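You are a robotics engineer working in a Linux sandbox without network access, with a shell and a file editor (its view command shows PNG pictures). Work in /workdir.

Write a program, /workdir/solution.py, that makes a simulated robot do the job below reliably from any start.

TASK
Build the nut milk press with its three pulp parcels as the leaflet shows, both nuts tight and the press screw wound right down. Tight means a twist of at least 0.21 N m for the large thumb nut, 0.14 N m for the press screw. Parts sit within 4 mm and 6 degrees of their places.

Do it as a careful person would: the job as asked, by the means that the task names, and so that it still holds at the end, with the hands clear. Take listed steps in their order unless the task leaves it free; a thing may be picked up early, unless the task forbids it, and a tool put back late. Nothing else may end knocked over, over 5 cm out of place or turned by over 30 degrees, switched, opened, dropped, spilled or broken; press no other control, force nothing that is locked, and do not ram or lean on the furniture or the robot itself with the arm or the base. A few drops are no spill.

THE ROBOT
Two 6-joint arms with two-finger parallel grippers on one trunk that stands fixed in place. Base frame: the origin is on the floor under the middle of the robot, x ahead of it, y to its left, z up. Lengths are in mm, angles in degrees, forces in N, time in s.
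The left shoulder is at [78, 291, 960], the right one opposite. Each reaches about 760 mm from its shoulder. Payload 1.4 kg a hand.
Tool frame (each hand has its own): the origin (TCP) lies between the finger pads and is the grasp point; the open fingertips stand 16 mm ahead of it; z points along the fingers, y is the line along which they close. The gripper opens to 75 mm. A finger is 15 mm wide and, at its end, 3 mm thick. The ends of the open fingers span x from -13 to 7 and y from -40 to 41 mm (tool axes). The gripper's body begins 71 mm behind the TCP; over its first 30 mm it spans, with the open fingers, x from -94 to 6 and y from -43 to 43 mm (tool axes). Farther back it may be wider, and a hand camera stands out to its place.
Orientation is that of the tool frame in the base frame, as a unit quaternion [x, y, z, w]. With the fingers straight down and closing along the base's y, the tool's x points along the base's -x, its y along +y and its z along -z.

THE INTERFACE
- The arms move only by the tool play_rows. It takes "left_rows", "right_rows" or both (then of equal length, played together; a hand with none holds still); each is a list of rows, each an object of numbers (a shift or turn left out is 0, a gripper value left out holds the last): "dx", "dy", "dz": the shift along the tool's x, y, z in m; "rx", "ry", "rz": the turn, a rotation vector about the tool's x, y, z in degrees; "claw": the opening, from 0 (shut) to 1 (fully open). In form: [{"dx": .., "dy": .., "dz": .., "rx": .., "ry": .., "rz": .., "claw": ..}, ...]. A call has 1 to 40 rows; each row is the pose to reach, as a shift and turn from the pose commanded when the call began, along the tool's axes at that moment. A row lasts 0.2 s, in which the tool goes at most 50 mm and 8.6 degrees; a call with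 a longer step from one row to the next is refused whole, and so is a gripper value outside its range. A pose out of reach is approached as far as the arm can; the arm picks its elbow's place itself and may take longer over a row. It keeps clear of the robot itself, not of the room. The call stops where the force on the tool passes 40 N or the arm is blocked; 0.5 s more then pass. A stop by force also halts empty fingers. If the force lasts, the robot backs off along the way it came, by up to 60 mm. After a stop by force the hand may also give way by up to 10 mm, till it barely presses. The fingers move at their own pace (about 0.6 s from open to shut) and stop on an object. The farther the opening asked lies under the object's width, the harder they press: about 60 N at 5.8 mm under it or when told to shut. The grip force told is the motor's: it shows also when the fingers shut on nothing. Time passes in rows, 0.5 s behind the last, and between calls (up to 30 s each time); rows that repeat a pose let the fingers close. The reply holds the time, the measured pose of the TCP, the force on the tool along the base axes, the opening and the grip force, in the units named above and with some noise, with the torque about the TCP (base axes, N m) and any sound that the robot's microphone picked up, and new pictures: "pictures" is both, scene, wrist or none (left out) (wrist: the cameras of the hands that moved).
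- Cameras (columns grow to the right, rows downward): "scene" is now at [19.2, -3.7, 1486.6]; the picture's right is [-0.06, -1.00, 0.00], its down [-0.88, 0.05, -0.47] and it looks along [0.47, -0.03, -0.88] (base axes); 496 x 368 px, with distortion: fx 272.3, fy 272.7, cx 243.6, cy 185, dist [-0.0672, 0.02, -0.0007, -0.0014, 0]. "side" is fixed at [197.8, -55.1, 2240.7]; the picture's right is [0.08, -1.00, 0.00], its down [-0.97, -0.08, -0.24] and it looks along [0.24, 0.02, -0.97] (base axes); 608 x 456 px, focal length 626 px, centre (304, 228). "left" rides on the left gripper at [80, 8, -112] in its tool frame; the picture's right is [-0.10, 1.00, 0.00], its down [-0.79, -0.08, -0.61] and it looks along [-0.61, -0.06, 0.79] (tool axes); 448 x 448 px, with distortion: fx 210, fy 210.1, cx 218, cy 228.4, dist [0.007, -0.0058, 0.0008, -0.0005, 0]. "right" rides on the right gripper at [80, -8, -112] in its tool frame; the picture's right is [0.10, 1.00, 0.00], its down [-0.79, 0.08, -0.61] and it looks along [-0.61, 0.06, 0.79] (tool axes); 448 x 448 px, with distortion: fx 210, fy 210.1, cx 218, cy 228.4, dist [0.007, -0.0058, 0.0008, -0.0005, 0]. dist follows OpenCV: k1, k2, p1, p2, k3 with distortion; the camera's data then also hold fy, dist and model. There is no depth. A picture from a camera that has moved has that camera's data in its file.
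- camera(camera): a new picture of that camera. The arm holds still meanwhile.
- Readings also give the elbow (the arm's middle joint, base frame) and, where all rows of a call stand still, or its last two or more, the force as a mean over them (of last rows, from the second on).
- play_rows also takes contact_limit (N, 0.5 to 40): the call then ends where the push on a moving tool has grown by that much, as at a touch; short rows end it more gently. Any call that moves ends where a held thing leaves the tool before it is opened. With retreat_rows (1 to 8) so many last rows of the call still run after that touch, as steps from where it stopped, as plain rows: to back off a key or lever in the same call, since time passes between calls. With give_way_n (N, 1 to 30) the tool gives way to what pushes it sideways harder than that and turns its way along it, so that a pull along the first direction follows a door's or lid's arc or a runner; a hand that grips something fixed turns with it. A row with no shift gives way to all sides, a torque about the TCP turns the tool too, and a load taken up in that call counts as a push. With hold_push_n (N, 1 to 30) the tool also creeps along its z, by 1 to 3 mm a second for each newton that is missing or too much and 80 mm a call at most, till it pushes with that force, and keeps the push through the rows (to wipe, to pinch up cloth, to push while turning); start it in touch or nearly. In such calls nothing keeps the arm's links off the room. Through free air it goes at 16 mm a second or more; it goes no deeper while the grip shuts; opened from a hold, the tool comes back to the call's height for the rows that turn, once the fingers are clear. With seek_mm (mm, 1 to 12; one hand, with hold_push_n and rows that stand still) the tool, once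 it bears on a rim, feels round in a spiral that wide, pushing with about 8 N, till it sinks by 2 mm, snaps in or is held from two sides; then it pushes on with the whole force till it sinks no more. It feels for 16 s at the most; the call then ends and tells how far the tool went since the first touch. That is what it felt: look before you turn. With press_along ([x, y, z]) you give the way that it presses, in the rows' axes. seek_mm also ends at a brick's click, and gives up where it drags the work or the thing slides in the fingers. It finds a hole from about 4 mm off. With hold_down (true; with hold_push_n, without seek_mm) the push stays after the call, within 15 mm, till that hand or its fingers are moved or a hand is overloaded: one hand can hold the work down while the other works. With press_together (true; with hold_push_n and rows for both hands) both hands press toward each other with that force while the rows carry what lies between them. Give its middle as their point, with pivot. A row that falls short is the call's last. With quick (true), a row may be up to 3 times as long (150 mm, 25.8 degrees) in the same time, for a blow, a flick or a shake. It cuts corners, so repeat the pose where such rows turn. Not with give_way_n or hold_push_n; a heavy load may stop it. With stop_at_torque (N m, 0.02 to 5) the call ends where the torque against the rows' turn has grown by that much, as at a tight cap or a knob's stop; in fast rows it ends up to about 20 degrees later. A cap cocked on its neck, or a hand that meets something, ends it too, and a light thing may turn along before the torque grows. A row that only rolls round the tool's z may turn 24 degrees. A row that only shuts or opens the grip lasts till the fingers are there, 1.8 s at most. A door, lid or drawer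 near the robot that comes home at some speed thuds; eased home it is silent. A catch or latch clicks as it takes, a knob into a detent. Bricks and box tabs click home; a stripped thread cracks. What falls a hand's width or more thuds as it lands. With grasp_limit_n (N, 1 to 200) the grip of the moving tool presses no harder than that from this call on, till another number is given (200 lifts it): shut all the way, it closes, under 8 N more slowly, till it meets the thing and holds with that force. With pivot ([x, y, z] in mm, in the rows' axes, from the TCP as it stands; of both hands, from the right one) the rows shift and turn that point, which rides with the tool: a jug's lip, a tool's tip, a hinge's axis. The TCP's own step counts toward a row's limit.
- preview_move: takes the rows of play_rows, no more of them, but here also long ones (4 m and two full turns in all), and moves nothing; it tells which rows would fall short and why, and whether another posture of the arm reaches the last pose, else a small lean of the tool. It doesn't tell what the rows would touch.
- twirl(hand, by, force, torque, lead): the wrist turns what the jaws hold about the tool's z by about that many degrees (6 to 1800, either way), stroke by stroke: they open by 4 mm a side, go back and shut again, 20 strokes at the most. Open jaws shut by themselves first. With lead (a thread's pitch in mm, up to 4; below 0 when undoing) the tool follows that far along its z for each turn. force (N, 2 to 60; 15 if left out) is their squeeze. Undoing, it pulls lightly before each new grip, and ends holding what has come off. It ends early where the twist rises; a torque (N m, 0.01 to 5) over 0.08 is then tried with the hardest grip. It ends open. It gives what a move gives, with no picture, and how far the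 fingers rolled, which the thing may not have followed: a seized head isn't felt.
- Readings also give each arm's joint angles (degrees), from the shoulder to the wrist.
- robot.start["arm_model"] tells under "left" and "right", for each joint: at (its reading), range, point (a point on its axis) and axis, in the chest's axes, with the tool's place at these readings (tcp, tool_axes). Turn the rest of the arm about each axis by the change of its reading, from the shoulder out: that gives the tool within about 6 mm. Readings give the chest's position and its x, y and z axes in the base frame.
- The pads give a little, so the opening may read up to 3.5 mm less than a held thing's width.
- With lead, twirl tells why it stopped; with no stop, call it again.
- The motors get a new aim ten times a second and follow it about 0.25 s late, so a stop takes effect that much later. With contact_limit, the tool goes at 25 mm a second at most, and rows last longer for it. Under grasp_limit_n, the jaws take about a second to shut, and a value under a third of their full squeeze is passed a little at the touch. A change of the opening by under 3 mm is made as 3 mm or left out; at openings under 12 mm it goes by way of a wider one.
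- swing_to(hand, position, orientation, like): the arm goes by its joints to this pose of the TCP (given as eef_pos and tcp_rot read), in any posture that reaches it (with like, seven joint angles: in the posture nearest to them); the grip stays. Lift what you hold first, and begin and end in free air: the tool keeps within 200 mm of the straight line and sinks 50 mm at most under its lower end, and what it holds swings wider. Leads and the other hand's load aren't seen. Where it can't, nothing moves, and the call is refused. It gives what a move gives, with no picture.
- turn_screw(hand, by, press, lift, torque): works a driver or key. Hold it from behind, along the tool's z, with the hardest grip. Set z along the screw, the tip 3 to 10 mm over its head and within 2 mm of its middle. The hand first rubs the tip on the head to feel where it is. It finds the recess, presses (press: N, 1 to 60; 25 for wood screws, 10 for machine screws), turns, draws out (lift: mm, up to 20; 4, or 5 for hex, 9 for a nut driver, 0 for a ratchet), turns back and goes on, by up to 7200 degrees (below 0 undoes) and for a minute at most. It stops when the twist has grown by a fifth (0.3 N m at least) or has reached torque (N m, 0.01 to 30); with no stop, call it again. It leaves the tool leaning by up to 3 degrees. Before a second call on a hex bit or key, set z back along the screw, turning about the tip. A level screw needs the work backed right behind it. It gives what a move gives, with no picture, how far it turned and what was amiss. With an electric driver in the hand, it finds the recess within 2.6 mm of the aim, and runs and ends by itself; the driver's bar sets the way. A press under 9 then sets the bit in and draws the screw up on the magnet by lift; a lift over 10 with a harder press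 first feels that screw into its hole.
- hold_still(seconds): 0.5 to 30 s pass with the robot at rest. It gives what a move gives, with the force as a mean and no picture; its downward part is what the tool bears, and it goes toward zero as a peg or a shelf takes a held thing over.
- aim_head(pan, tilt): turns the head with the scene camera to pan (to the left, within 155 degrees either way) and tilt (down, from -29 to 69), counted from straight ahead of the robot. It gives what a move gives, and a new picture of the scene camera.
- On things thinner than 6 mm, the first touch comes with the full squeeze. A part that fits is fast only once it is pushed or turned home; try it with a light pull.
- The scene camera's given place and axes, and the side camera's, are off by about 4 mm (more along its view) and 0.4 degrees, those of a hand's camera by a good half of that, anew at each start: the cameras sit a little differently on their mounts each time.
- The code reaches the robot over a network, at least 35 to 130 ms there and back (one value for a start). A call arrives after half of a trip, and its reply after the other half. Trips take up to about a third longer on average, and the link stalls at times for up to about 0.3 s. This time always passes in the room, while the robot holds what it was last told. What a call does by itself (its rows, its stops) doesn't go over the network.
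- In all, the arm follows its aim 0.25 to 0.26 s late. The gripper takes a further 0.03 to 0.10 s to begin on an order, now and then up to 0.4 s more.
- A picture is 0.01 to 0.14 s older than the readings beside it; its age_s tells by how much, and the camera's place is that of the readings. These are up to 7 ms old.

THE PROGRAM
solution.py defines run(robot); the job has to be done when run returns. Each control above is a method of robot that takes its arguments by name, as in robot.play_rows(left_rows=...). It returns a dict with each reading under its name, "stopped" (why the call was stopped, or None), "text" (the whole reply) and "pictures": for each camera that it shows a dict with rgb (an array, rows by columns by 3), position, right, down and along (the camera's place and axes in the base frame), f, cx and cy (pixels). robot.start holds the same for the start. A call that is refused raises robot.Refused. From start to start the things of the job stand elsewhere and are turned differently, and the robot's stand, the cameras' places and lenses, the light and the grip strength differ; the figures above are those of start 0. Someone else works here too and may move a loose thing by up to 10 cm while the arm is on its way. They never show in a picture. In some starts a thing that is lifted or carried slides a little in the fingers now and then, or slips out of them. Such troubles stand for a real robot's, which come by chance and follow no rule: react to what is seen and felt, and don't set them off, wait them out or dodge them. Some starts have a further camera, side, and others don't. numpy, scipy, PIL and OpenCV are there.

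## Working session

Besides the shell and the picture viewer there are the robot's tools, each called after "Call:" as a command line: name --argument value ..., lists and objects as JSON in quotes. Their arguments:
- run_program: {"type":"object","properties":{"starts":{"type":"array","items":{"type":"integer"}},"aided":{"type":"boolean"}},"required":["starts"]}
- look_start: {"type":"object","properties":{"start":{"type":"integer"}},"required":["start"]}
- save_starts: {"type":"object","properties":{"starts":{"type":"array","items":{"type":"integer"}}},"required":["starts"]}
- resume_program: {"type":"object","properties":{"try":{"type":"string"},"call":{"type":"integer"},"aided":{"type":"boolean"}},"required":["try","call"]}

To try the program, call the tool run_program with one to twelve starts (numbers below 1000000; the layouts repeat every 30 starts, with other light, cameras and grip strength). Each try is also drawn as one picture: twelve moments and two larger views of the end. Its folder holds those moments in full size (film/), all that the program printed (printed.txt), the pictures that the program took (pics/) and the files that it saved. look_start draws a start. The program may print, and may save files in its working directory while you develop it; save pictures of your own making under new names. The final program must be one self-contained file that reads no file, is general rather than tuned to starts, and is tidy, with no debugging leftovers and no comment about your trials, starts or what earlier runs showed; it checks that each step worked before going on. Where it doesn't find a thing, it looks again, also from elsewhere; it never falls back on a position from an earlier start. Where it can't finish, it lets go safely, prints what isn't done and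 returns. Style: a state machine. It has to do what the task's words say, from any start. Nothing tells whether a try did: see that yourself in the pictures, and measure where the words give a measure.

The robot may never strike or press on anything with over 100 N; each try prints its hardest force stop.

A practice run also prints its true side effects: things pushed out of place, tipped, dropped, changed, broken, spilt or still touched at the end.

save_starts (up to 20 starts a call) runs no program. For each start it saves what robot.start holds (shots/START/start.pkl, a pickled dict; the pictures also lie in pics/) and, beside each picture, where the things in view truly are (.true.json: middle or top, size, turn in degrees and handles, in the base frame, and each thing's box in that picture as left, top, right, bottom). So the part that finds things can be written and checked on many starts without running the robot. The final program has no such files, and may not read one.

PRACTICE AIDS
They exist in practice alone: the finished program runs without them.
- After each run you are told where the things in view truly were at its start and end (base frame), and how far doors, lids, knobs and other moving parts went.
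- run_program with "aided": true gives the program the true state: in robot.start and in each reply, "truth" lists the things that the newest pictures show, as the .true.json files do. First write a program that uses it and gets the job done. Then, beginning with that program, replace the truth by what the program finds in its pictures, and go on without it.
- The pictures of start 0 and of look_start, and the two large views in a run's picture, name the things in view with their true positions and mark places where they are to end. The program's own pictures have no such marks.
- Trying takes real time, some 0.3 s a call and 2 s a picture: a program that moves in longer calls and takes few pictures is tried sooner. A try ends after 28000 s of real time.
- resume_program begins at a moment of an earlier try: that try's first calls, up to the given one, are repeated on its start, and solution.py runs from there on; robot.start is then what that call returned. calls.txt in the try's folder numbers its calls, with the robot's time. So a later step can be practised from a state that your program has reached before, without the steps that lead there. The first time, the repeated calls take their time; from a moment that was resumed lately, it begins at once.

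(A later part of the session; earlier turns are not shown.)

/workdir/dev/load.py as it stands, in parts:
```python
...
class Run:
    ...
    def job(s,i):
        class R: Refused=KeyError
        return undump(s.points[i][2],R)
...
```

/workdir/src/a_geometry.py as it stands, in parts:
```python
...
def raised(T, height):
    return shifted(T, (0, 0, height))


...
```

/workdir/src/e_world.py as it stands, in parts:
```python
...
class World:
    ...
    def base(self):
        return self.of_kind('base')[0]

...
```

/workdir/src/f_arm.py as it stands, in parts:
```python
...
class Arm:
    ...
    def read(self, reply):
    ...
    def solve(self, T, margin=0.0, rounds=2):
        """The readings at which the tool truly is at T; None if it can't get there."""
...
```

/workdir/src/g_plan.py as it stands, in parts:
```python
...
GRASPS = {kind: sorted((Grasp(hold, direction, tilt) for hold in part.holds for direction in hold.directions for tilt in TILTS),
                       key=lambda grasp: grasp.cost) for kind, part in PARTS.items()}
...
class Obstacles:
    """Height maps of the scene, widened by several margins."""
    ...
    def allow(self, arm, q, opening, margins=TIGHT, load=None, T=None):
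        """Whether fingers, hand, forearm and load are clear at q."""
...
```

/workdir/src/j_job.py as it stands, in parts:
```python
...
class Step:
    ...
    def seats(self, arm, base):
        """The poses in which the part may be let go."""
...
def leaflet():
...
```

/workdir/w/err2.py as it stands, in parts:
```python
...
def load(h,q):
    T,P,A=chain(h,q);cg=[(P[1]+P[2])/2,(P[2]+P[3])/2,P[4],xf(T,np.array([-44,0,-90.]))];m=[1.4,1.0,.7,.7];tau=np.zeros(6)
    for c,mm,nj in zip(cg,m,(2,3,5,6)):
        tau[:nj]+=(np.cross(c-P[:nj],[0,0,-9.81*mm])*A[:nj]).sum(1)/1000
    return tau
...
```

```bash
cd /workdir && grep -vE "align|trim|confirm|at grasp|lifted|closed|hover|seen|level|left |down|lowered" runs/018_start36/trace.txt | sed -e 's/  */ /g' | cut -c1-140 | sed -n '3,200p' | awk '/tug/{print substr($0,1,110); next} {print}' | head -64; cat > w/t.py <<'E'
exec(open('/workdir/dev/load.py').read())
r=Run('018_start40'); i=[k for k,p in enumerate(r.points) if p[1]=='fetch'][2]; J=r.job(i); a=J.left; st=leaflet()[13]; ob=Obstacles(J.world)
print(J.world.wall,[o.round() for o in J.world.leaflet]); g=GRASPS['collar'][0]
for T in st.seats(a,J.world.base.T)[::4]:
    q=a.solve(T@g.T,1.5); h=a.solve(raised(T@g.T,st.rise),1.5); print(T[:3,3],q,h is not None, q is not None and ob.allow(a,q,32))
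E
python w/t.py
```

```text
[2] search step 0 call 30 t 58 real 78
 missing []
[3] place_base step 0 call 30 t 58 real 78
 base [553.9 101. ] -87.71 394 [527.8 602.8]
 plan 00111111111 [396.1 334.3] -88.39 ['bar', 'rack', 'rack', 'block', 'cup']
 put [ 1.1 -1.8 1.2 -0.2 -0.4 -0.1]
[4] place_base step 0 call 51 t 91 real 123
 base [553.9 101.3] -87.72 392 [527.7 602.6]
 plan 00111111111 [396.1 334.3] -88.39 ['rack', 'rack', 'block', 'cup']
 post 0 85 65 0.78 14.20
 tug 10.00 40j (12+1j) up 2.42 slip (-4+1j) 0.76 [ 0.7 -0.4 -0.4] [553.4 112.4] -87.57
 tug 13.00 40j (35+0j) up 1.43 slip (-5+0j) 0.78 [1.9 2.2 2. ] [557.9 146.3] -84.72
[5] place_base step 0 call 70 t 126 real 168
 base [557.9 146.3] -84.72 390 [519.8 589.3]
 plan 00000000111 [393.1 342. ] -81.23 ['rack', 'rack', 'block', 'cup']
 post 0 85 65 0.77 14.10
 tug 13.60 (-35+21j) (40+5j) up 0.96 slip (-5+0j) 0.75 [ 1.4 -0.3 1.3] [536.4 160.1] -76.17
 tug 13.68 40j (35-1j) up 2.26 slip (-6+0j) 0.75 [0.4 1.4 0.7] [537.8 195.4] -76.10
[6] place_base step 0 call 89 t 165 real 216
 base [537.8 195.4] -76.10 390 [481.7 562.1]
 plan 00001111 [387. 334.4] -81.19 ['rack', 'block', 'cup']
 post 0 85 65 0.77 14.10
 tug 14.25 (-21+36j) (40+2j) up 1.17 slip (-5-1j) 0.79 [0.5 1.9 1.5] [526.2 227.6] -71.03
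 tug 14.48 (-20+35j) (36+3j) up 0.56 slip (-5-1j) 0.78 [0.6 0.9 0.8] [512.6 258.2] -67.14
 tug 14.93 (-9+16j) (13+2j) up 0.93 slip (-5-1j) 0.77 [0.5 0.1 0. ] [506.3 268.9] -65.74
 tug 15.48 (-20+35j) (39+1j) up 0.68 slip (-5-1j) 0.77 [0.9 2.5 1.5] [492.6 303.8] -61.79
 tug 15.55 (-9+16j) (16+2j) up 1.10 slip (-5-2j) 0.78 [ 0.3 -0.1 0. ] [484.9 317.5] -60.70
[7] place_base step 0 call 120 t 221 real 300
 base [484.9 317.5] -60.70 390 [418.2 499.6]
 plan 1111 [389.7 359.4] -77.22 ['block', 'cup']
 post 1 95 65 0.81 14.40
 tug 15.75 (-35+23j) (37+13j) up -1.68 slip (-4+2j) 0.79 [-1.7 1.6 -0.6] [455.6 331.5] -67.32
 tug 16.00 (-40+0j) (42+12j) up -4.50 slip (-2+1j) 0.82 [ 0.4 4. -1.9] [429.8 329.8] -78.31
 tug 15.76 (-18+0j) (21+7j) up -4.59 slip (-3+1j) 0.82 [ 0.7 1. -0.7] [417. 327.] -83.61
 tug 15.38 (-40+0j) (47+5j) up -4.72 slip (-4+1j) 0.80 [-0.9 -0.4 -0.5] [387.4 327. ] -93.80
[8] place_base step 0 call 147 t 269 real 368
 base [387.4 327. ] -93.80 390 [381.8 356.2]
[9] fetch step 0 call 147 t 269 real 369
 fetch bar best 2.73 plan 4.08
 take tilt 0 0 0 [327.9 616.6] 89.98
Trouble: the bar has been moved
[10] recover step 0 call 149 t 278 real 378
[11] search step 0 call 155 t 288 real 390
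 missing ['cup']
[12] place_base step 0 call 209 t 404 real 516
 base [393.3 326. ] -93.83 394 [387.1 362.2]
[13] fetch step 0 call 209 t 404 real 517
 fetch bar best 2.71 plan 8.13
 take tilt 8 0 0 [342.4 667.1] 89.94
[14] fit step 0 call 224 t 427 real 539
[15] check step 0 call 267 t 475 real 608
[16] advance step 0 call 269 t 476 real 611
[17] fetch step 1 call 269 t 476 real 611
 fetch collar best 1.85 plan 2.36
 take tilt 0 0 0 [411.7 31.2] -30.00
[18] fit step 1 call 280 t 496 real 628
[19] check step 1 call 303 t 525 real 668
[20] advance step 1 call 305 t 526 real 670
[21] fetch step 2 call 305 t 526 real 670
 fetch collar best 0.69 plan 43.45
 shift collar right 10.44 tilt 0 0 0 [ 485.4 -236.3] 0.00 [368. 70.] -15.00
 put [ -9. -13. 10.2 -2.6 1.7 0.1]
[22] fetch step 2 call 331 t 566 real 704
 fetch collar best 0.70 plan 1.52
844.0 [array([[ 725.,   92.],
       [ 728.,  325.],
       [ 730.,  330.],
       [ 735.,  335.],
       [ 765.,  345.],
       [ 905.,  385.],
       [ 932.,  392.],
       [ 935.,  392.],
       [ 935., -105.],
       [ 922., -105.],
       [ 895., -102.],
       [ 842.,  -98.],
       [ 765.,  -90.],
       [ 742.,  -88.],
       [ 728.,  -85.],
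       [ 725.,  -80.]])]
[369.76 476.3  931.95] [ 36.33  17.92  90.16  67.64  -0.56 -69.95] True False
[369.76 476.3  931.95] None False False
[369.76 476.3  931.95] None False False
[369.76 476.3  931.95] [22.08 14.25 95.19 66.42 -0.13 95.8 ] True False
[369.76 476.3  931.95] [25.   23.21 83.12 69.77 -0.24 38.71] True False
[369.76 476.3  931.95] [ 31.47  24.98  80.44  70.6   -0.44 -14.81] True False
```

```bash
cd /workdir; wc -l src/*.py dev/*.py; cat src/h_skills.py
```

```text
    99 src/a_geometry.py
    64 src/b_kinematics.py
   212 src/c_shapes.py
   150 src/d_view.py
   139 src/d_wfind.py
   206 src/e_world.py
   251 src/f_arm.py
   234 src/g_plan.py
   317 src/h_skills.py
   237 src/i_haul.py
   249 src/j_job.py
    36 dev/ba.py
    51 dev/cal.py
     4 dev/ed.py
    38 dev/fing.py
    74 dev/harness.py
    60 dev/load.py
     8 dev/mk.py
    18 dev/plot.py
    41 dev/servo0.py
    49 dev/sim.py
    16 dev/t_back.py
    13 dev/t_back2.py
    24 dev/t_col.py
    15 dev/t_collect.py
    21 dev/t_det.py
    20 dev/t_ekf.py
    17 dev/t_fric.py
    46 dev/t_phys.py
    66 dev/t_survey.py
    27 dev/t_walk.py
    47 dev/t_wind.py
    21 dev/t_x.py
  2870 total


# ------------------------------------------------------------------ looking, picking and placing

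HOVER = 40.0
SURVEY = [(230, -8, 985, 0, 0), (440, -30, 1030, 22, 0), (260, -40, 985, 0, 20),
          (440, 0, 1030, 22, -15), (230, 35, 985, 0, -20), (440, 32, 1030, 22, 15)]


def note(*words):
    print(*words, flush=True)


def levelled(T, ground):
    """The pose T laid flat on the level surface that passes through the pose ground."""
    local = inv(ground) @ T
    return ground @ flat(*local[:2, 3], 0, yaw_of(local))


def about(arm, T, roll):
    """The upright pose at T's place that is turned clockwise by roll from the arm's heading."""
    return flat(*T[:3, 3], bearing(T[:3, 3] - arm.root) - roll)


class Hands:
    """What the two arms can do with the things in the world."""

    def __init__(self, robot):
        self.robot, self.world = robot, World()
        self.left, self.right = self.arms = [Arm(robot, self.world, name) for name in ('left', 'right')]
        self.left.both = self.right.both = self.arms
        self.drag = 10.0               # the force that it takes to slide the base

    def park(self, arm):
        rest = inverse(arm.root, arm.station(230, 75, 1030, 10))
        if np.abs(arm.q - rest).max() > 6:
            arm.follow(arm.pace(route(arm, Obstacles(self.world), rest, 75)), 75, free=True)

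    def travel(self, arm, T, opening=None):
        goal = arm.solve(T)
        if goal is None:
            raise Trouble(f'out of the {arm.name} arm\'s reach')
        self.park(self.right if arm is self.left else self.left)
        corners = route(arm, Obstacles(self.world), goal, max(arm.opening, opening or 0))
        arm.follow(arm.pace(corners), opening, free=True)

    def back_off(self, arm):
        """Takes the hand up until it is clear, drawing it in where the arm is too short for that."""
        obstacles = Obstacles(self.world)
        for _ in range(10):
            if obstacles.allow(arm, arm.q, arm.opening, ROOMY, arm.held):
                break
            arm.follow(arm.line(arm.reachable(raised(arm.pose, 24)), 0.3))

    def overview(self, pan=12, also=()):
        """Checks with the head's camera where the loose things lie, and looks for those that are missing."""
        for arm in self.arms:
            self.park(arm)
        view = View(self.robot.aim_head(pan=pan, tilt=55)['pictures']['scene'])
        unsure = [thing for thing in self.world.known if not thing.fitted and thing.kind not in ('base', 'holder')] + list(also)
        for thing in unsure:
            thing.lost = True
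        self.world.search(view, head=True)
        for thing in unsure:
            thing.lost &= not self.world.vacant(thing.kind, thing.T)

    def scan(self, arm, turn=0):
        """Looks over the arm's side of the table; this also calibrates the arm."""
        views = []
        for reach, heading, height, tilt, roll in SURVEY:
            self.travel(arm, arm.station(reach, heading + turn, height, tilt, roll), 75)
            views.append(arm.view())
        if not arm.calibrated:
            arm.find_mount(views)
        for view in views:
            self.world.search(arm.take_in(view))

    def confirm(self, arm, thing):
        """Makes sure from close by that the thing is where it is believed to be."""
        self.world.doubt([thing], LYING * [1.5, 1.5, 1, 1, 1, 1.0 * bool(thing.shape.period)])
        view = arm.look()
        before, quality = thing.T, thing.quality or 0
        thing.lost = True
        self.world.search(view)
        trace('   confirm', thing.kind, quality, thing.lost, gap(before, thing.T)[0])
        if thing.lost and quality > 0.66:
            thing.lost = False
        if thing.lost or gap(before, thing.T)[0] > 15:
            raise Trouble(f'the {thing.kind} has been moved')
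        if thing.T is not before:
            arm.look()

    def pick(self, arm, thing, grasp, start):
        thing.T = start
        self.travel(arm, raised(start @ grasp.T, HOVER), grasp.opening)
        if thing.fitted:
            self.examine(arm, thing)
        else:
            self.world.put(thing, start, LYING * 1.5)
            self.confirm(arm, thing)
        target = thing.T @ grasp.T
        above = raised(target, grasp.hold.high - grasp.hold.low + 6)
        arm.follow(arm.line(above), free=True)
        arm.trim(above, 2.5)
        arm.follow(arm.line(target, 0.15))
        arm.trim(target, 1.5)
        trace('   at grasp', untwist(inv(target) @ arm.pose))
        arm.relax()
        arm.grip(0, grasp_limit_n=PARTS[thing.kind].squeeze)
        trace('   closed', arm.opening, arm.reply[arm.name + '_gripper_force'])
        if abs(arm.opening - grasp.hold.width + 1) > 5:
            arm.grip(grasp.opening)
            raise Trouble(f'the jaws missed the {thing.kind}')
        T = inv(arm.pose) @ thing.T
        T = twist(np.r_[0, 0, 0, -untwist(T @ grasp.T)[3:] * (1, 0, bool(thing.shape.period))]) @ T
        T[1, 3] -= apply(T, np.array([grasp.hold.x, grasp.hold.y, (grasp.hold.low + grasp.hold.high) / 2]))[1]
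        self.world.put(thing, T, [1.0, 1.0, 0.8, 1, 1, 1], arm)
        arm.held, arm.grasp = thing, grasp
        arm.follow(arm.line(arm.reachable(raised(arm.pose, HOVER))))
        if thing.fitted:
            thing.fitted = False
            self.back_off(arm)
        self.inspect(arm)
        trace('   lifted', thing.quality, untwist(inv(T) @ thing.T), 'z', thing.place[2, 3] - TABLE)

    def inspect(self, arm, view=None):
        """Sees how the held thing lies in the fingers; it may have slid there."""
        thing = arm.held
        if view is None:
            arm.relax()
            view = arm.view()
        for slide in (0.5, 3, 7):
            self.world.doubt([thing], np.array([1, 0.2, 1, 0.3, 1.2, 0.3]) * slide, np.eye(4))
            arm.take_in(view)
            if (thing.quality or 0) > 0.66:
                break
            trace('     poor', thing.quality)

    def sight_press(self, arm, shift):
        """Takes a picture over the press, which may have been shifted by some millimetres, and finds it in that."""
        base, held = self.world.base, arm.held
        arm.relax()
        view = arm.view()
        if held:
            self.world.doubt([held], np.array([1, 0.2, 1, 0.3, 1.2, 0.3]) * 0.5, np.eye(4))
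        for doubt in (shift, 6, 15):
            self.world.doubt(self.world.press, LYING * [doubt, doubt, 1, 1, 1, doubt / 4])
            arm.take_in(view)
            if (base.quality or 0) > 0.7:
                break
            trace('     poor base', base.quality)
        if (base.quality or 0) < 0.55:
            raise Trouble('the base is not where it was')
        if held and (held.quality or 0) < 0.66:
            self.inspect(arm, view)
        return view

    def examine(self, arm, thing):
        """Sees how a part lies on the press."""
        view = self.sight_press(arm, 1)
        self.world.refit(view, thing)
        return arm.take_in(view)

    def release(self, arm, rise, ground):
        """Lets the held thing go onto the level surface that passes through the pose ground."""
        thing, grasp = arm.held, arm.grasp
        obstacles = Obstacles(self.world)
        opening = next((w for w in np.arange(grasp.opening, grasp.hold.width + 9, -3) if obstacles.allow(arm, arm.q, w)), grasp.hold.width + 9)
        self.world.put(thing, levelled(thing.place, ground), np.full(6, 1.2))
        arm.held = None
        arm.relax()
        arm.grip(opening)
        arm.follow(arm.line(arm.reachable(raised(arm.pose, 12)), 0.2))
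        arm.follow(arm.line(arm.reachable(raised(arm.pose, rise - 12))), grasp.opening)

    def put(self, arm, target):
        """Sets the held thing down on the table."""
        thing = arm.held

        def over(height):
            return arm.reachable(raised(target @ inv(thing.T), height))

        self.travel(arm, over(HOVER))
        self.inspect(arm)
        arm.follow(arm.line(over(6)), free=True)
        arm.follow(arm.line(over(-6), 0.15))
        trace('   put', untwist(inv(target) @ thing.place))
        self.release(arm, HOVER, target)
        arm.look()
        self.world.put(thing, levelled(thing.T, target), LYING * 1.5)

    def correction(self, arm, target):
        """Turns of the shoulder and the wrist that would bring the held thing's origin and heading to the target."""
        place, oblong = arm.held.place, arm.held.shape.period >= 180
        _, points, axes = chain(arm.root, arm.q)
        J = np.vstack([np.radians(np.cross(axes, place[:3, 3] - points)).T, axes[:, 2]])
        miss = np.r_[target[:3, 3] - place[:3, 3], wrap(yaw_of(target) - yaw_of(place))]
        joints = [1, 3, 4, 5] if oblong else [1, 3, 4]
        change = np.zeros(6)
        change[joints] = np.linalg.solve(J[:len(joints), joints], miss[:len(joints)])
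        wrist = J[:, 3:] @ change[3:]
        return change, np.hypot(*wrist[:2]) + abs(np.radians(wrist[3])) * arm.held.shape.size[0] / 2 * oblong

    def align(self, arm, target, tolerance):
        """Trims the wrist until lowering the shoulder alone would land the held thing on the target."""
        misses = []
        for _ in range(8):
            change, miss = self.correction(arm, target)
            misses.append(miss)
            if miss < tolerance:
                break
            arm.pulse(change * (0, 0, 0, 1, 1, 1))
        trace('     align', np.array(misses))

    def land(self, arm, target, tolerance, depth):
        """Lowers the held thing through the pose that target() gives and on by depth; tells how far it got."""
        thing = arm.held
        arm.follow(arm.line(raised(target() @ inv(thing.T), 5), 0.25), free=True)
        for _ in range(2):
            self.sight_press(arm, 0.5)
            trace('   hover', thing.quality, self.world.base.quality, untwist(inv(target()) @ thing.place))
            self.align(arm, target(), tolerance)
        change = self.correction(arm, raised(target(), -depth))[0] * (0, 1, 0, 0, 0, 0)
        arm.follow([arm.q + change * share for share in (0.1, 0.25, 0.45, 0.7, 1)])
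        heights = apply(inv(target()) @ thing.place, thing.shape.corners * (1, 1, 0))[:, 2]
        trace('   lowered', untwist(inv(target()) @ thing.place), 'proud', heights.max())
        return min(-heights.mean(), 3 - heights.max())

    def thread(self, arm, seat, lip, tolerance):
        """Gets the held thing past an edge that is lip above the pose seat(), aiming a little aside when it catches."""
        for attempt in range(9):
            aside = rot('z', 137 * attempt)[:, 0] * 0.45 * np.sqrt(max(0, attempt - 1)) + (0, 0, lip)
            if self.land(arm, lambda: shifted(seat(), aside), tolerance, min(lip, 8) + 3) > min(lip / 2, 3.5):
                return
        raise Trouble(f'the {arm.held.kind} does not go in')

    def stroke(self, arm, axis, start, end, sink=0.0):
        """The joint angles along a roll round the upright axis, clockwise from one angle to the other."""
        shares = np.linspace(0, 1, int(abs(end - start) / 10) + 2)
        poses = [about(arm, raised(axis, -sink * share), start + (end - start) * share) @ arm.grasp.T for share in shares]
        goals = [arm.solve(arm.reachable(T)) for T in poses]
        if any(q is None for q in goals):
            raise Trouble(f'the {arm.name} arm can\'t turn the part there')
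        return goals

    def pull(self, steps, tolerated):
        """Takes the base by a post and draws it on, planning anew as it goes, for as long as that post serves."""
        arm, base, post = self.left, self.world.base, steps[0][0]
        height, tilt = choose_post_grip(self.world, arm, post, first_leg(steps))

        def grip():
            return post_grip(arm, post_at(base.T, post), height, tilt)

        def standoff(T):
            back = -rot('z', bearing(T[:3, 3] - arm.root))[:, 0]
            poses = [shifted(T, back * far + (0, 0, up)) for far, up in ((50, 10), (25, 60), (0, 115))]
            return next((U for U in poses if arm.solve(U, 1) is not None), poses[-1])

        self.travel(arm, standoff(grip()), 56)
        self.world.doubt(self.world.press, LYING * [2, 2, 1, 1, 1, 1])
        arm.look()
        if (base.quality or 0) < 0.4:
            raise Trouble('the base is not where it was')
        arm.follow(arm.line(shifted(grip(), grip()[:3, 2] * (4, 4, 0)), 0.3), free=True)
        arm.relax()
        arm.grip(0, grasp_limit_n=45)
        trace('   post', post, height, tilt, base.quality, arm.opening)
        for _ in range(20 * (8 < arm.opening < 18)):
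            shifts = [post_at(T, post) - post_at(base.T, post) for T in first_leg(steps)]
            if not self.tug(post, [shift for shift in shifts if abs(shift) < 56][-1:] or shifts[:1], height, tilt):
                break
            site = Site(self.world, arm)
            steps = site.clear_part(site.plan(post), tolerated)
            if not steps or steps[0][0] != post:
                break
        arm.grip(56)
        arm.follow(arm.line(standoff(arm.pose)))
        self.overview(also=[] if (base.quality or 0) > 0.5 else [base])

    def tug(self, post, shifts, height, tilt):
        """Draws the held post a short way, leaning into the base's friction; tells whether the grip is still good."""
        arm, base, shift = self.left, self.world.base, shifts[0]
        start, way = planar(arm.pose)[0], shift / abs(shift)
        goals = [arm.solve(post_grip(arm, start + shift * share, height, tilt)) for share in (0, 0.1, 0.3, 0.5, 0.7, 0.9, 1, 1)]
        if any(q is None for q in goals) or not Obstacles(self.world, self.world.press).allow(arm, goals[-1], 14):
            return False
        force = np.array([way.real, way.imag, 0]) * self.drag
        arm.send([aim + arm.push(force, q) for aim, q in zip(arm.lead(goals)[0], goals)])
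        tipped = arm.pose[2, 3] - TABLE - height
        arm.relax(rows=2)
        arm.relax()
        before = post_at(base.T, post)
        guess = dragged(base.T, POSTS[post], planar(arm.pose)[0] - start)[-1]
        self.world.move(base, guess, 5)
        arm.look()
        moved, slip = (post_at(base.T, post) - before) / way, post_at(base.T, post) - planar(arm.pose)[0]
        trace('     tug', self.drag, np.round(shift), np.round(moved), 'up', tipped, 'slip', np.round(slip), base.quality, untwist(inv(guess) @ base.T)[[0, 1, 5]], base.T[:2, 3], yaw_of(base.T))
        self.drag = np.clip(self.drag + np.clip(0.12 * (abs(shift) - moved.real), -3, 3), 2, 16)
        outward = (slip * np.exp(-1j * np.radians(bearing(arm.pose[:2, 2])))).real
        return tipped < 12 and outward < 7 and abs(slip) < 16 and (base.quality or 0) > 0.4

    def draw_in(self, thing, arm, hook, shift):
        """Lays the shut fingers behind a far part and draws it along the table."""
        local = inv(thing.T) @ hook
        self.travel(arm, raised(hook, 30), 75)
        self.confirm(arm, thing)
        hook = thing.T @ local
        arm.grip(0, grasp_limit_n=20)
        arm.follow(arm.line(hook, 0.2))
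        goals = [arm.q] + arm.line(shifted(hook, shift), 0.2)
        force = shift / np.linalg.norm(shift) * 1.5 - (0, 0, 3)
        arm.send([arm.balance(q) + arm.push(force, q) for q in goals[:1] + goals + goals[-1:]])
        trace('   drawn', shift, arm.pose[:3, 3] - hook[:3, 3])
        arm.relax()
        arm.follow(arm.line(arm.reachable(raised(arm.pose, 35))))
        thing.lost = True
        self.overview()
```

```bash
cd /workdir; cat src/j_job.py; cat dev/t_wind.py; cat dev/harness.py
```

```text
# ------------------------------------------------------------------ the job

class Step:
    """A step of the leaflet: the part, its seat on the base, and the edges (height, tolerance) it has to pass."""

    def __init__(self, kind, x, y, z, edges, lean=0.0, beyond=0.0, pitch=0.0, torque=0.0):
        self.kind, self.seat, self.pitch, self.torque = kind, flat(x, y, z), pitch, torque
        self.lean, self.beyond = lean, beyond      # it goes in near edge first, aimed so far beyond its seat
        self.edges = [(height - z, tolerance) for height, tolerance in edges]
        self.rise = self.edges[0][0] + 18
        self.thing = None

    def seats(self, arm, base):
        """The poses in which the part may be let go."""
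        if self.pitch:
            return [about(arm, base @ self.seat, -STROKE / 2)]
        away = np.sign(base[0, 1])
        edge = flat(0, -away * SHAPES[self.kind].size[1] / 2)
        T = base @ self.seat @ flat(0, away * self.beyond) @ edge @ pose(rot('x', away * self.lean), 0) @ inv(edge)
        return [T] if self.kind == 'pan' else turns(self.kind, T)


STROKE = 180.0
OVER_POSTS = [(STUD_Z, 1.2), (SHOULDER_Z, 0.4)]
ON_STUDS = [(STUD_Z, 0.4)]


def leaflet():
    return [Step('cup', 0, RING_Y, 14, [(19.4, 0.5)], lean=6, beyond=1.5),
            Step('sieve', 0, RING_Y, 38, [(50, 0.5)]),
            Step('pan', 0, POST_Y + 0.5, 68, [(77, 0.6)]),
            Step('short rack', 0, POST_Y, 72, [(77, 0.6)], lean=10),
            Step('parcel', 0, POST_Y, 82, [(83, 0.6)], lean=10),
            Step('rack', 0, POST_Y, 98, OVER_POSTS),
            Step('parcel', 0, POST_Y, 106, [(107, 0.6)]),
            Step('rack', 0, POST_Y, 122, OVER_POSTS),
            Step('parcel', 0, POST_Y, 130, [(131, 0.6)]),
            Step('board', 0, POST_Y, 146, OVER_POSTS),
            Step('block', 0, POST_Y, 157.5, [(162, 0.5)]),
            Step('bar', 0, POST_Y, 178, ON_STUDS),
            Step('collar', -POST_X, POST_Y, 192, ON_STUDS),
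            Step('collar', POST_X, POST_Y, 192, ON_STUDS),
            Step('nut', -POST_X, POST_Y, 200, ON_STUDS, pitch=1.25, torque=0.3),
            Step('nut', POST_X, POST_Y, 200, ON_STUDS, pitch=1.25, torque=0.3),
            Step('screw', 0, POST_Y, 173.5, [(192, 0.4)], pitch=3, torque=0.22)]


class Job(Hands):
    """The state machine: each state is a method that returns the next one."""

    def __init__(self, robot):
        super().__init__(robot)
        self.steps, self.done = leaflet(), 0
        self.troubles, self.moves, self.aimed_at, self.haul = 0, 0, None, None

    @property
    def step(self):
        return self.steps[self.done]

    def seat(self):
        """Where the held part is to go, by the newest sight of the base."""
        return self.world.base.T @ self.aimed_at

    def run(self, state):
        while state:
            trace(state)
            try:
                state = state()
            except (Trouble, self.robot.Refused) as trouble:
                note('Trouble:', trouble)
                self.troubles += 1
                state = self.recover if self.troubles < 4 else None

    def wake(self):
        for arm in self.arms:
            arm.jump(inverse(arm.root, arm.station(230, arm.q[0] * arm.side, 1030, 10)))
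        return self.survey

    def survey(self):
        self.overview()
        self.scan(self.right, 14)
        self.scan(self.left)
        return self.search

    def loose(self, kind):
        return [thing for thing in self.world.known if thing.kind == kind and not thing.fitted]

    def final_grasps(self, step, base, obstacles):
        """The grasps with which the left arm can set the step's part on the base, as {grasp: (cost, seat)}."""
        grasps = [grasp for grasp in GRASPS[step.kind] if grasp.hold.final and (not step.pitch or abs(grasp.tilt) < 1)]
        return options(self.left, obstacles, grasps, step.seats(self.left, base), step.rise, snug=True)

    def shift(self, thing, wanted, kept=()):
        """Moves a part to a free spot, or at least draws it nearer."""
        move = choose_move(self.world, self.arms, thing, wanted, kept)
        if move:
            cost, arm, grasp, start, end = move
            trace('   shift', thing.kind, arm.name, cost, 'tilt', grasp.tilt, grasp.hold.x, grasp.hold.y, thing.place[:2, 3], yaw_of(thing.place), end[:2, 3], yaw_of(end))
            if not thing.arm:
                self.pick(arm, thing, grasp, start)
            self.put(arm, end)
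        return bool(move)

    def set_aside(self, things, sweep, base):
        """Moves one of these things off the outlines of the sweep."""
        empty = Obstacles(self.world, self.world.things, [(self.world.base.shape, base)])
        for thing in sorted(things, key=lambda thing: -np.linalg.norm(thing.T[:3, 3] - self.left.root)):
            steps = [step for step in self.steps if step.kind == thing.kind]
            if steps and thing.kind != 'screw' and self.shift(thing, self.final_grasps(steps[-1], base, empty), sweep):
                return True
        return False

    def draw_nearer(self, thing):
        """Drags a part that no hand can take, or first clears the way for that."""
        obstacles = Obstacles(self.world, [thing])
        if any(options(arm, obstacles, GRASPS[thing.kind], turns(thing.kind, thing.T), HOVER, most=1) for arm in self.arms):
            return False
        drag = choose_drag(self.world, self.arms, thing)
        if drag:
            arm, hook, shift, poses, blocking = drag
            if not self.set_aside(blocking, [thing.shape.footprint(T) for T in poses], self.world.base.T):
                self.draw_in(thing, arm, hook, shift)
        return bool(drag)

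    def place_base(self):
        site, base = Site(self.world, self.left), self.world.base
        if not self.haul or any(thing.kind == 'holder' for thing in site.in_the_way(self.haul)):
            self.haul = site.plan()
        steps = self.haul
        trace('   base', base.T[:2, 3], yaw_of(base.T), site.reach, np.abs([post_at(base.T, post) - site.root for post in (0, 1)]))
        if not steps:
            return self.fetch
        things = list(site.in_the_way(steps))
        trace('   plan', ''.join(str(post) for post, _ in steps), steps[-1][1][:2, 3], yaw_of(steps[-1][1]), [thing.kind for thing in things])
        margin = Shape().box(0, 244, 200, 0, 1)
        if not (self.set_aside(things, [margin.footprint(T) for _, T in steps], steps[-1][1]) or any(map(self.draw_nearer, things))):
            tolerated = next(things[:n] for n in range(len(things) + 1) if site.clear_part(steps, things[:n]))
            self.haul = None
            self.pull(site.clear_part(steps, tolerated), tolerated)
        return self.place_base

    def fetch(self):
        """Gets the next part into the left hand."""
        step, arm, base = self.step, self.left, self.world.base
        misplaced = step.thing and step.thing.fitted
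        things = [step.thing] if misplaced else self.loose(step.kind)
        if not things:
            return self.search
        finals = self.final_grasps(step, base.T, Obstacles(self.world, things[:bool(misplaced)]))
        if not finals:
            raise Trouble(f'no grasp for setting the {step.kind} in')
        plans = [(cost + finals[grasp][0] - grasp.cost, thing, grasp, start) for thing in things for grasp, (cost, start) in
                 options(arm, Obstacles(self.world, [thing]), finals, turns(step.kind, thing.T), HOVER).items()]
        plan = min(plans, key=lambda plan: plan[0], default=None)
        best = min(cost for cost, _ in finals.values())
        trace('   fetch', step.kind, 'best', best, 'plan', plan and plan[0])
        if not plan or plan[0] > best + 20 + 20 * self.moves and not misplaced:
            self.moves += 1
            things.sort(key=lambda thing: np.linalg.norm(thing.T[:3, 3] - arm.root))
            if any(self.shift(thing, finals) for thing in things):
                return self.fetch
        if not plan:
            if any(map(self.draw_nearer, things)):
                return self.fetch
            raise Trouble(f'no way to take the {step.kind}')
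        _, thing, grasp, start = plan
        trace('   take', 'tilt', grasp.tilt, grasp.hold.x, grasp.hold.y, start[:2, 3], yaw_of(start))
        self.aimed_at = inv(base.T) @ finals[grasp][1]
        self.pick(arm, thing, grasp, start)
        return self.fit

    def fit(self):
        """Sets the held part on the press."""
        step, arm, thing = self.step, self.left, self.left.held
        self.travel(arm, raised(self.seat() @ inv(thing.T), step.rise))
        self.sight_press(arm, 4)
        step.thing = thing
        if step.pitch:
            return self.wind
        for lip, tolerance in step.edges:
            self.thread(arm, self.seat, lip, tolerance)
        if lip > 8:
            arm.follow(arm.line(raised(self.seat() @ inv(thing.T), -5), 0.2))
            trace('   down', untwist(inv(self.seat()) @ thing.place))
        self.sight_press(arm, 0.5)
        trace('   seen', thing.quality, untwist(inv(self.seat()) @ thing.place))
        self.release(arm, HOVER, self.world.base.T @ step.seat)
        thing.fitted = True
        return self.check

    def check(self):
        """Goes on if the part that was let go sits in its place; else it is fetched again."""
        step, arm, thing = self.step, self.left, self.step.thing
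        view = self.examine(arm, thing)
        seat = self.world.base.T @ step.seat
        off = inv(seat) @ thing.T
        trace('   left', thing.quality, off[:3, 3], tilt_of(off))
        if (thing.quality or 0) < 0.55 or abs(off[2, 3] - 0.7) > 2.8 or tilt_of(off) > (7 if thing.kind == 'parcel' else 4.5):
            raise Trouble(f'the {thing.kind} does not sit')
        self.world.put(thing, levelled(thing.T, seat), (1.5, 1.5, 0.4, 0.5, 0.5, 1.5))
        arm.take_in(view)
        off = inv(self.world.base.T @ step.seat) @ thing.T
        turn = wrap(yaw_of(off), thing.shape.period) if thing.shape.period else 0
        trace('   level', thing.quality, off[:3, 3], turn)
        if np.hypot(*off[:2, 3]) > 3 or abs(turn) > 4:
            raise Trouble(f'the {thing.kind} sits askew')
        return self.advance

    def advance(self):
        self.done, self.moves, self.troubles = self.done + 1, 0, 0
        return self.fetch if self.done < len(self.steps) else None

    def wind(self):
        return None

    def search(self):
        """Looks for what is missing, with the head and then with the hands' cameras from further places."""
        looks = [lambda: self.overview(), lambda: self.overview(-18), lambda: self.overview(40), lambda: self.scan(self.left, -16),
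                 lambda: self.scan(self.right), lambda: self.scan(self.left, 16), lambda: self.scan(self.right, 32)]
        for look in looks:
            if any(self.world.missing(kind) for kind in LOOKS if kind != 'holder'):
                look()
        trace('   missing', [kind for kind in LOOKS if self.world.missing(kind)])
        if self.world.missing('holder') and not self.world.missing('screw'):
            self.world.add('holder', self.world.of_kind('screw')[0].T, 1)
        if self.world.missing('base') or not (self.loose(self.step.kind) or self.step.thing and self.step.thing.fitted):
            raise Trouble(f'the {"base" if self.world.missing("base") else self.step.kind} is nowhere to be seen')
        return self.fetch if self.done else self.place_base

    def recover(self):
        """Takes the hands clear and sets down what they still hold."""
        self.haul = None
        unsure = [base for base in self.world.of_kind('base') if (base.quality or 1) < 0.55]
        for arm in self.arms:
            thing = arm.held
            arm.relax(rows=2)
            if thing and abs(arm.opening - arm.grasp.hold.width + 1) > 5:
                self.world.put(thing, flat(*thing.place[:2, 3], TABLE, yaw_of(thing.place)), LYING)
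                thing.lost, arm.held = True, None
            if not arm.held and arm.opening < 30:
                arm.grip(arm.opening + 25)
            self.back_off(arm)
            arm.jump(arm.q)
            if arm.held:
                self.shift(thing, {})
        self.overview(also=unsure)
        return self.search


def wind(self):
    step, arm, thing = self.step, self.left, self.left.held
    lip = step.edges[0][0]
    self.land(arm, lambda: raised(self.seat(), lip), 0.4, 5)
    self.sight_press(arm, 0.5)
    def tell(word):
        r = arm.reply
        trace('  ', word, 'call', ROBOT.calls, thing.quality, (inv(self.seat()) @ thing.place)[:3, 3], tilt_of(thing.place), 'lag', arm.aim - arm.q, 'F', r['left_force'], r['left_wrist_torque'], r['left_opening'], r['left_gripper_force'])
    tell('landed')
    grasp = arm.grasp
    for n in range(STROKES):
        axis = flat(*self.seat()[:2, 3], thing.place[2, 3])
        if n == 0: axis = raised(axis, -1)
        try:
            arm.follow(arm.pace([arm.q] + self.stroke(arm, axis, -90, 90, 1.5)), **(dict(stop_at_torque=0.15) if n > 1 else {}))
            stopped = False
        except Trouble as t:
            trace('   stop', t, arm.q); stopped = True
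        tell(f'stroke {n}')
        self.sight_press(arm, 0.5); tell('  seen')
        if stopped:
            arm.grip(0, grasp_limit_n=40)
            for extra in (1.5, 2.5, 3.0, 3.0):
                arm.send([arm.balance(arm.q) + (0, 0, 0, 0, 0, extra)] * 3); tell(f'  tight {extra} q5 {arm.q[5]:.1f}')
        z = thing.place[2, 3]
        self.world.put(thing, flat(*self.seat()[:2, 3], z, yaw_of(thing.place)), (0.5, 0.5, 1.5, 1, 1, 3))
        arm.held, thing.fitted = None, True
        arm.relax()
        arm.grip(grasp.opening + 4)
        axis = flat(*self.seat()[:2, 3], z)
        if stopped or n == STROKES - 1: break
        arm.follow(arm.pace([arm.q] + self.stroke(arm, axis, 90, -90)), free=True)
        self.examine(arm, thing); tell('  free')
        target = about(arm, flat(*self.seat()[:2, 3], thing.T[2, 3]), -90) @ grasp.T
        arm.trim(target, 1.5)
        arm.relax()
        arm.grip(0, grasp_limit_n=15)
        self.world.put(thing, inv(arm.pose) @ thing.T, np.ones(6), arm); arm.held, thing.fitted = thing, False
    arm.follow(arm.line(arm.reachable(raised(arm.pose, 40))))
    self.examine(arm, thing); tell('  end')
    return self.advance
Job.wind = wind
STROKES = 12
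_leaflet = leaflet
def leaflet(): return [s for i, s in enumerate(_leaflet()) if i >= 11]


# ---- development harness
import sys, pickle, time, traceback, io, zlib, base64
np.set_printoptions(precision=1, suppress=True, linewidth=220)
class Logged:
    def __init__(s, robot, calls=0):
        s._r = robot; s.log = [('start', {}, robot.start)]; s.start = robot.start; s.Refused = robot.Refused; s.calls = calls; s.clock = 0
    def __getattr__(s, name):
        f = getattr(s._r, name)
        def call(**kw):
            s.calls += 1
            rep = f(**kw); s.clock = rep.get('clock', s.clock)
            odd = {k: v for k, v in rep.items() if k not in s.start and k not in ('text', 'pictures', 'stopped') and 'mean' not in k and 'allow a' not in k and k != 'taken'}
            if odd and OUT is not sys.stdout: print('     ~', s.calls, str(odd)[:260], file=OUT)
            s.log.append((name, kw, dict(rep, pictures={c: dict(p, rgb=cv2.imencode('.png', p['rgb'])[1]) for c, p in (rep.get('pictures') or {}).items()}), s.calls)); return rep
        return call
class Saver(pickle.Pickler):
    def persistent_id(s, o):
        if isinstance(o, Logged) or (isinstance(o, type) and o.__name__ == "R"): return ('robot',)
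        if isinstance(o, Shape): return ('shape', [k for k, v in SHAPES.items() if v is o][0])
        if isinstance(o, Grasp): return [('grasp', k, g.hold.x, g.hold.y, g.T.round(1).tolist()) for k, v in GRASPS.items() for g in v if g is o][0]
        if isinstance(o, type) and globals().get(o.__name__) is o: return ('class', o.__name__)
class Loader(pickle.Unpickler):
    def persistent_load(s, p):
        if p[0] == 'robot': return s.robot
        if p[0] == 'shape': return SHAPES[p[1]]
        if p[0] == 'class': return globals()[p[1]]
        return min(GRASPS[p[1]], key=lambda g: np.abs((g.T - p[4]) * [30, 30, 30, 1]).sum())
def dump(job):
    f = io.BytesIO(); replies = [a.reply for a in job.arms]
    for a in job.arms: a.reply = {k: v for k, v in a.reply.items() if k != 'pictures'}
    Saver(f).dump(job); return zlib.compress(f.getvalue())
def undump(data, robot):
    l = Loader(io.BytesIO(zlib.decompress(data))); l.robot = robot; return l.load()
POINTS, LOOKED, ROBOT, OUT = [], [], None, sys.stdout
def note(*words):
    print(f'<{ROBOT.calls}>' if ROBOT else '', *words, flush=True)
    if OUT is not sys.stdout: print(*words, file=OUT)
def trace(*words):
    if callable(words[0]):
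        job = words[0].__self__
        if ROBOT: POINTS.append((job.robot.calls, words[0].__name__, dump(job)))
        words = (f'[{len(POINTS) - 1}] {words[0].__name__} step {job.done}' + (f' call {job.robot.calls} t {job.robot.clock:.0f} real {time.time() - T0:.0f}' if ROBOT else ''),)
    print(*[f'{w:.2f}' if isinstance(w, (float, np.floating)) else w for w in words], flush=True, file=OUT)
T0 = time.time()
_take_in = Arm.take_in
def take_in(arm, view):
    _take_in(arm, view)
    if ROBOT: LOOKED.append((view.call, arm.name, view.q, view.opening, view.T, arm.mount, [(t.kind, t.place, t.quality, bool(t.arm), t.fitted) for t in arm.world.known]))
    return view
Arm.take_in = take_in
_view, _send, SENT = Arm.view, Arm.send, {}
def view_(arm):
    view = _view(arm); view.call = ROBOT.calls; return view
def send_(arm, aims, *a, **k):
    try: _send(arm, aims, *a, **k)
    finally: SENT[ROBOT.calls] = (arm.name, np.array(aims), arm.q, arm.pose, arm.held and arm.held.place, sys._getframe(1).f_code.co_name + '<' + sys._getframe(2).f_code.co_name)
Arm.view, Arm.send = view_, send_
RESUME = None
def main(job, state): job.run(state)
def run(robot):
    global ROBOT, T0, OUT
    OUT = open('trace.txt', 'w')
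    T0 = time.time(); R = ROBOT = Logged(robot, RESUME[0] if RESUME else 0)
    try:
        if RESUME:
            job = undump(base64.b64decode(RESUME[2]), R); state = getattr(job, RESUME[1])
            for step, new in zip(job.steps, leaflet()): step.__dict__.update({k: v for k, v in new.__dict__.items() if k != 'thing'})
        else: job = Job(R); state = job.wake
        main(job, state)
    except Exception: traceback.print_exc(limit=-2)
    print('END', job.done); OUT.close()
    pickle.dump(dict(log=R.log, points=POINTS, looked=LOOKED, sent=SENT), open('log.pkl', 'wb'))
```

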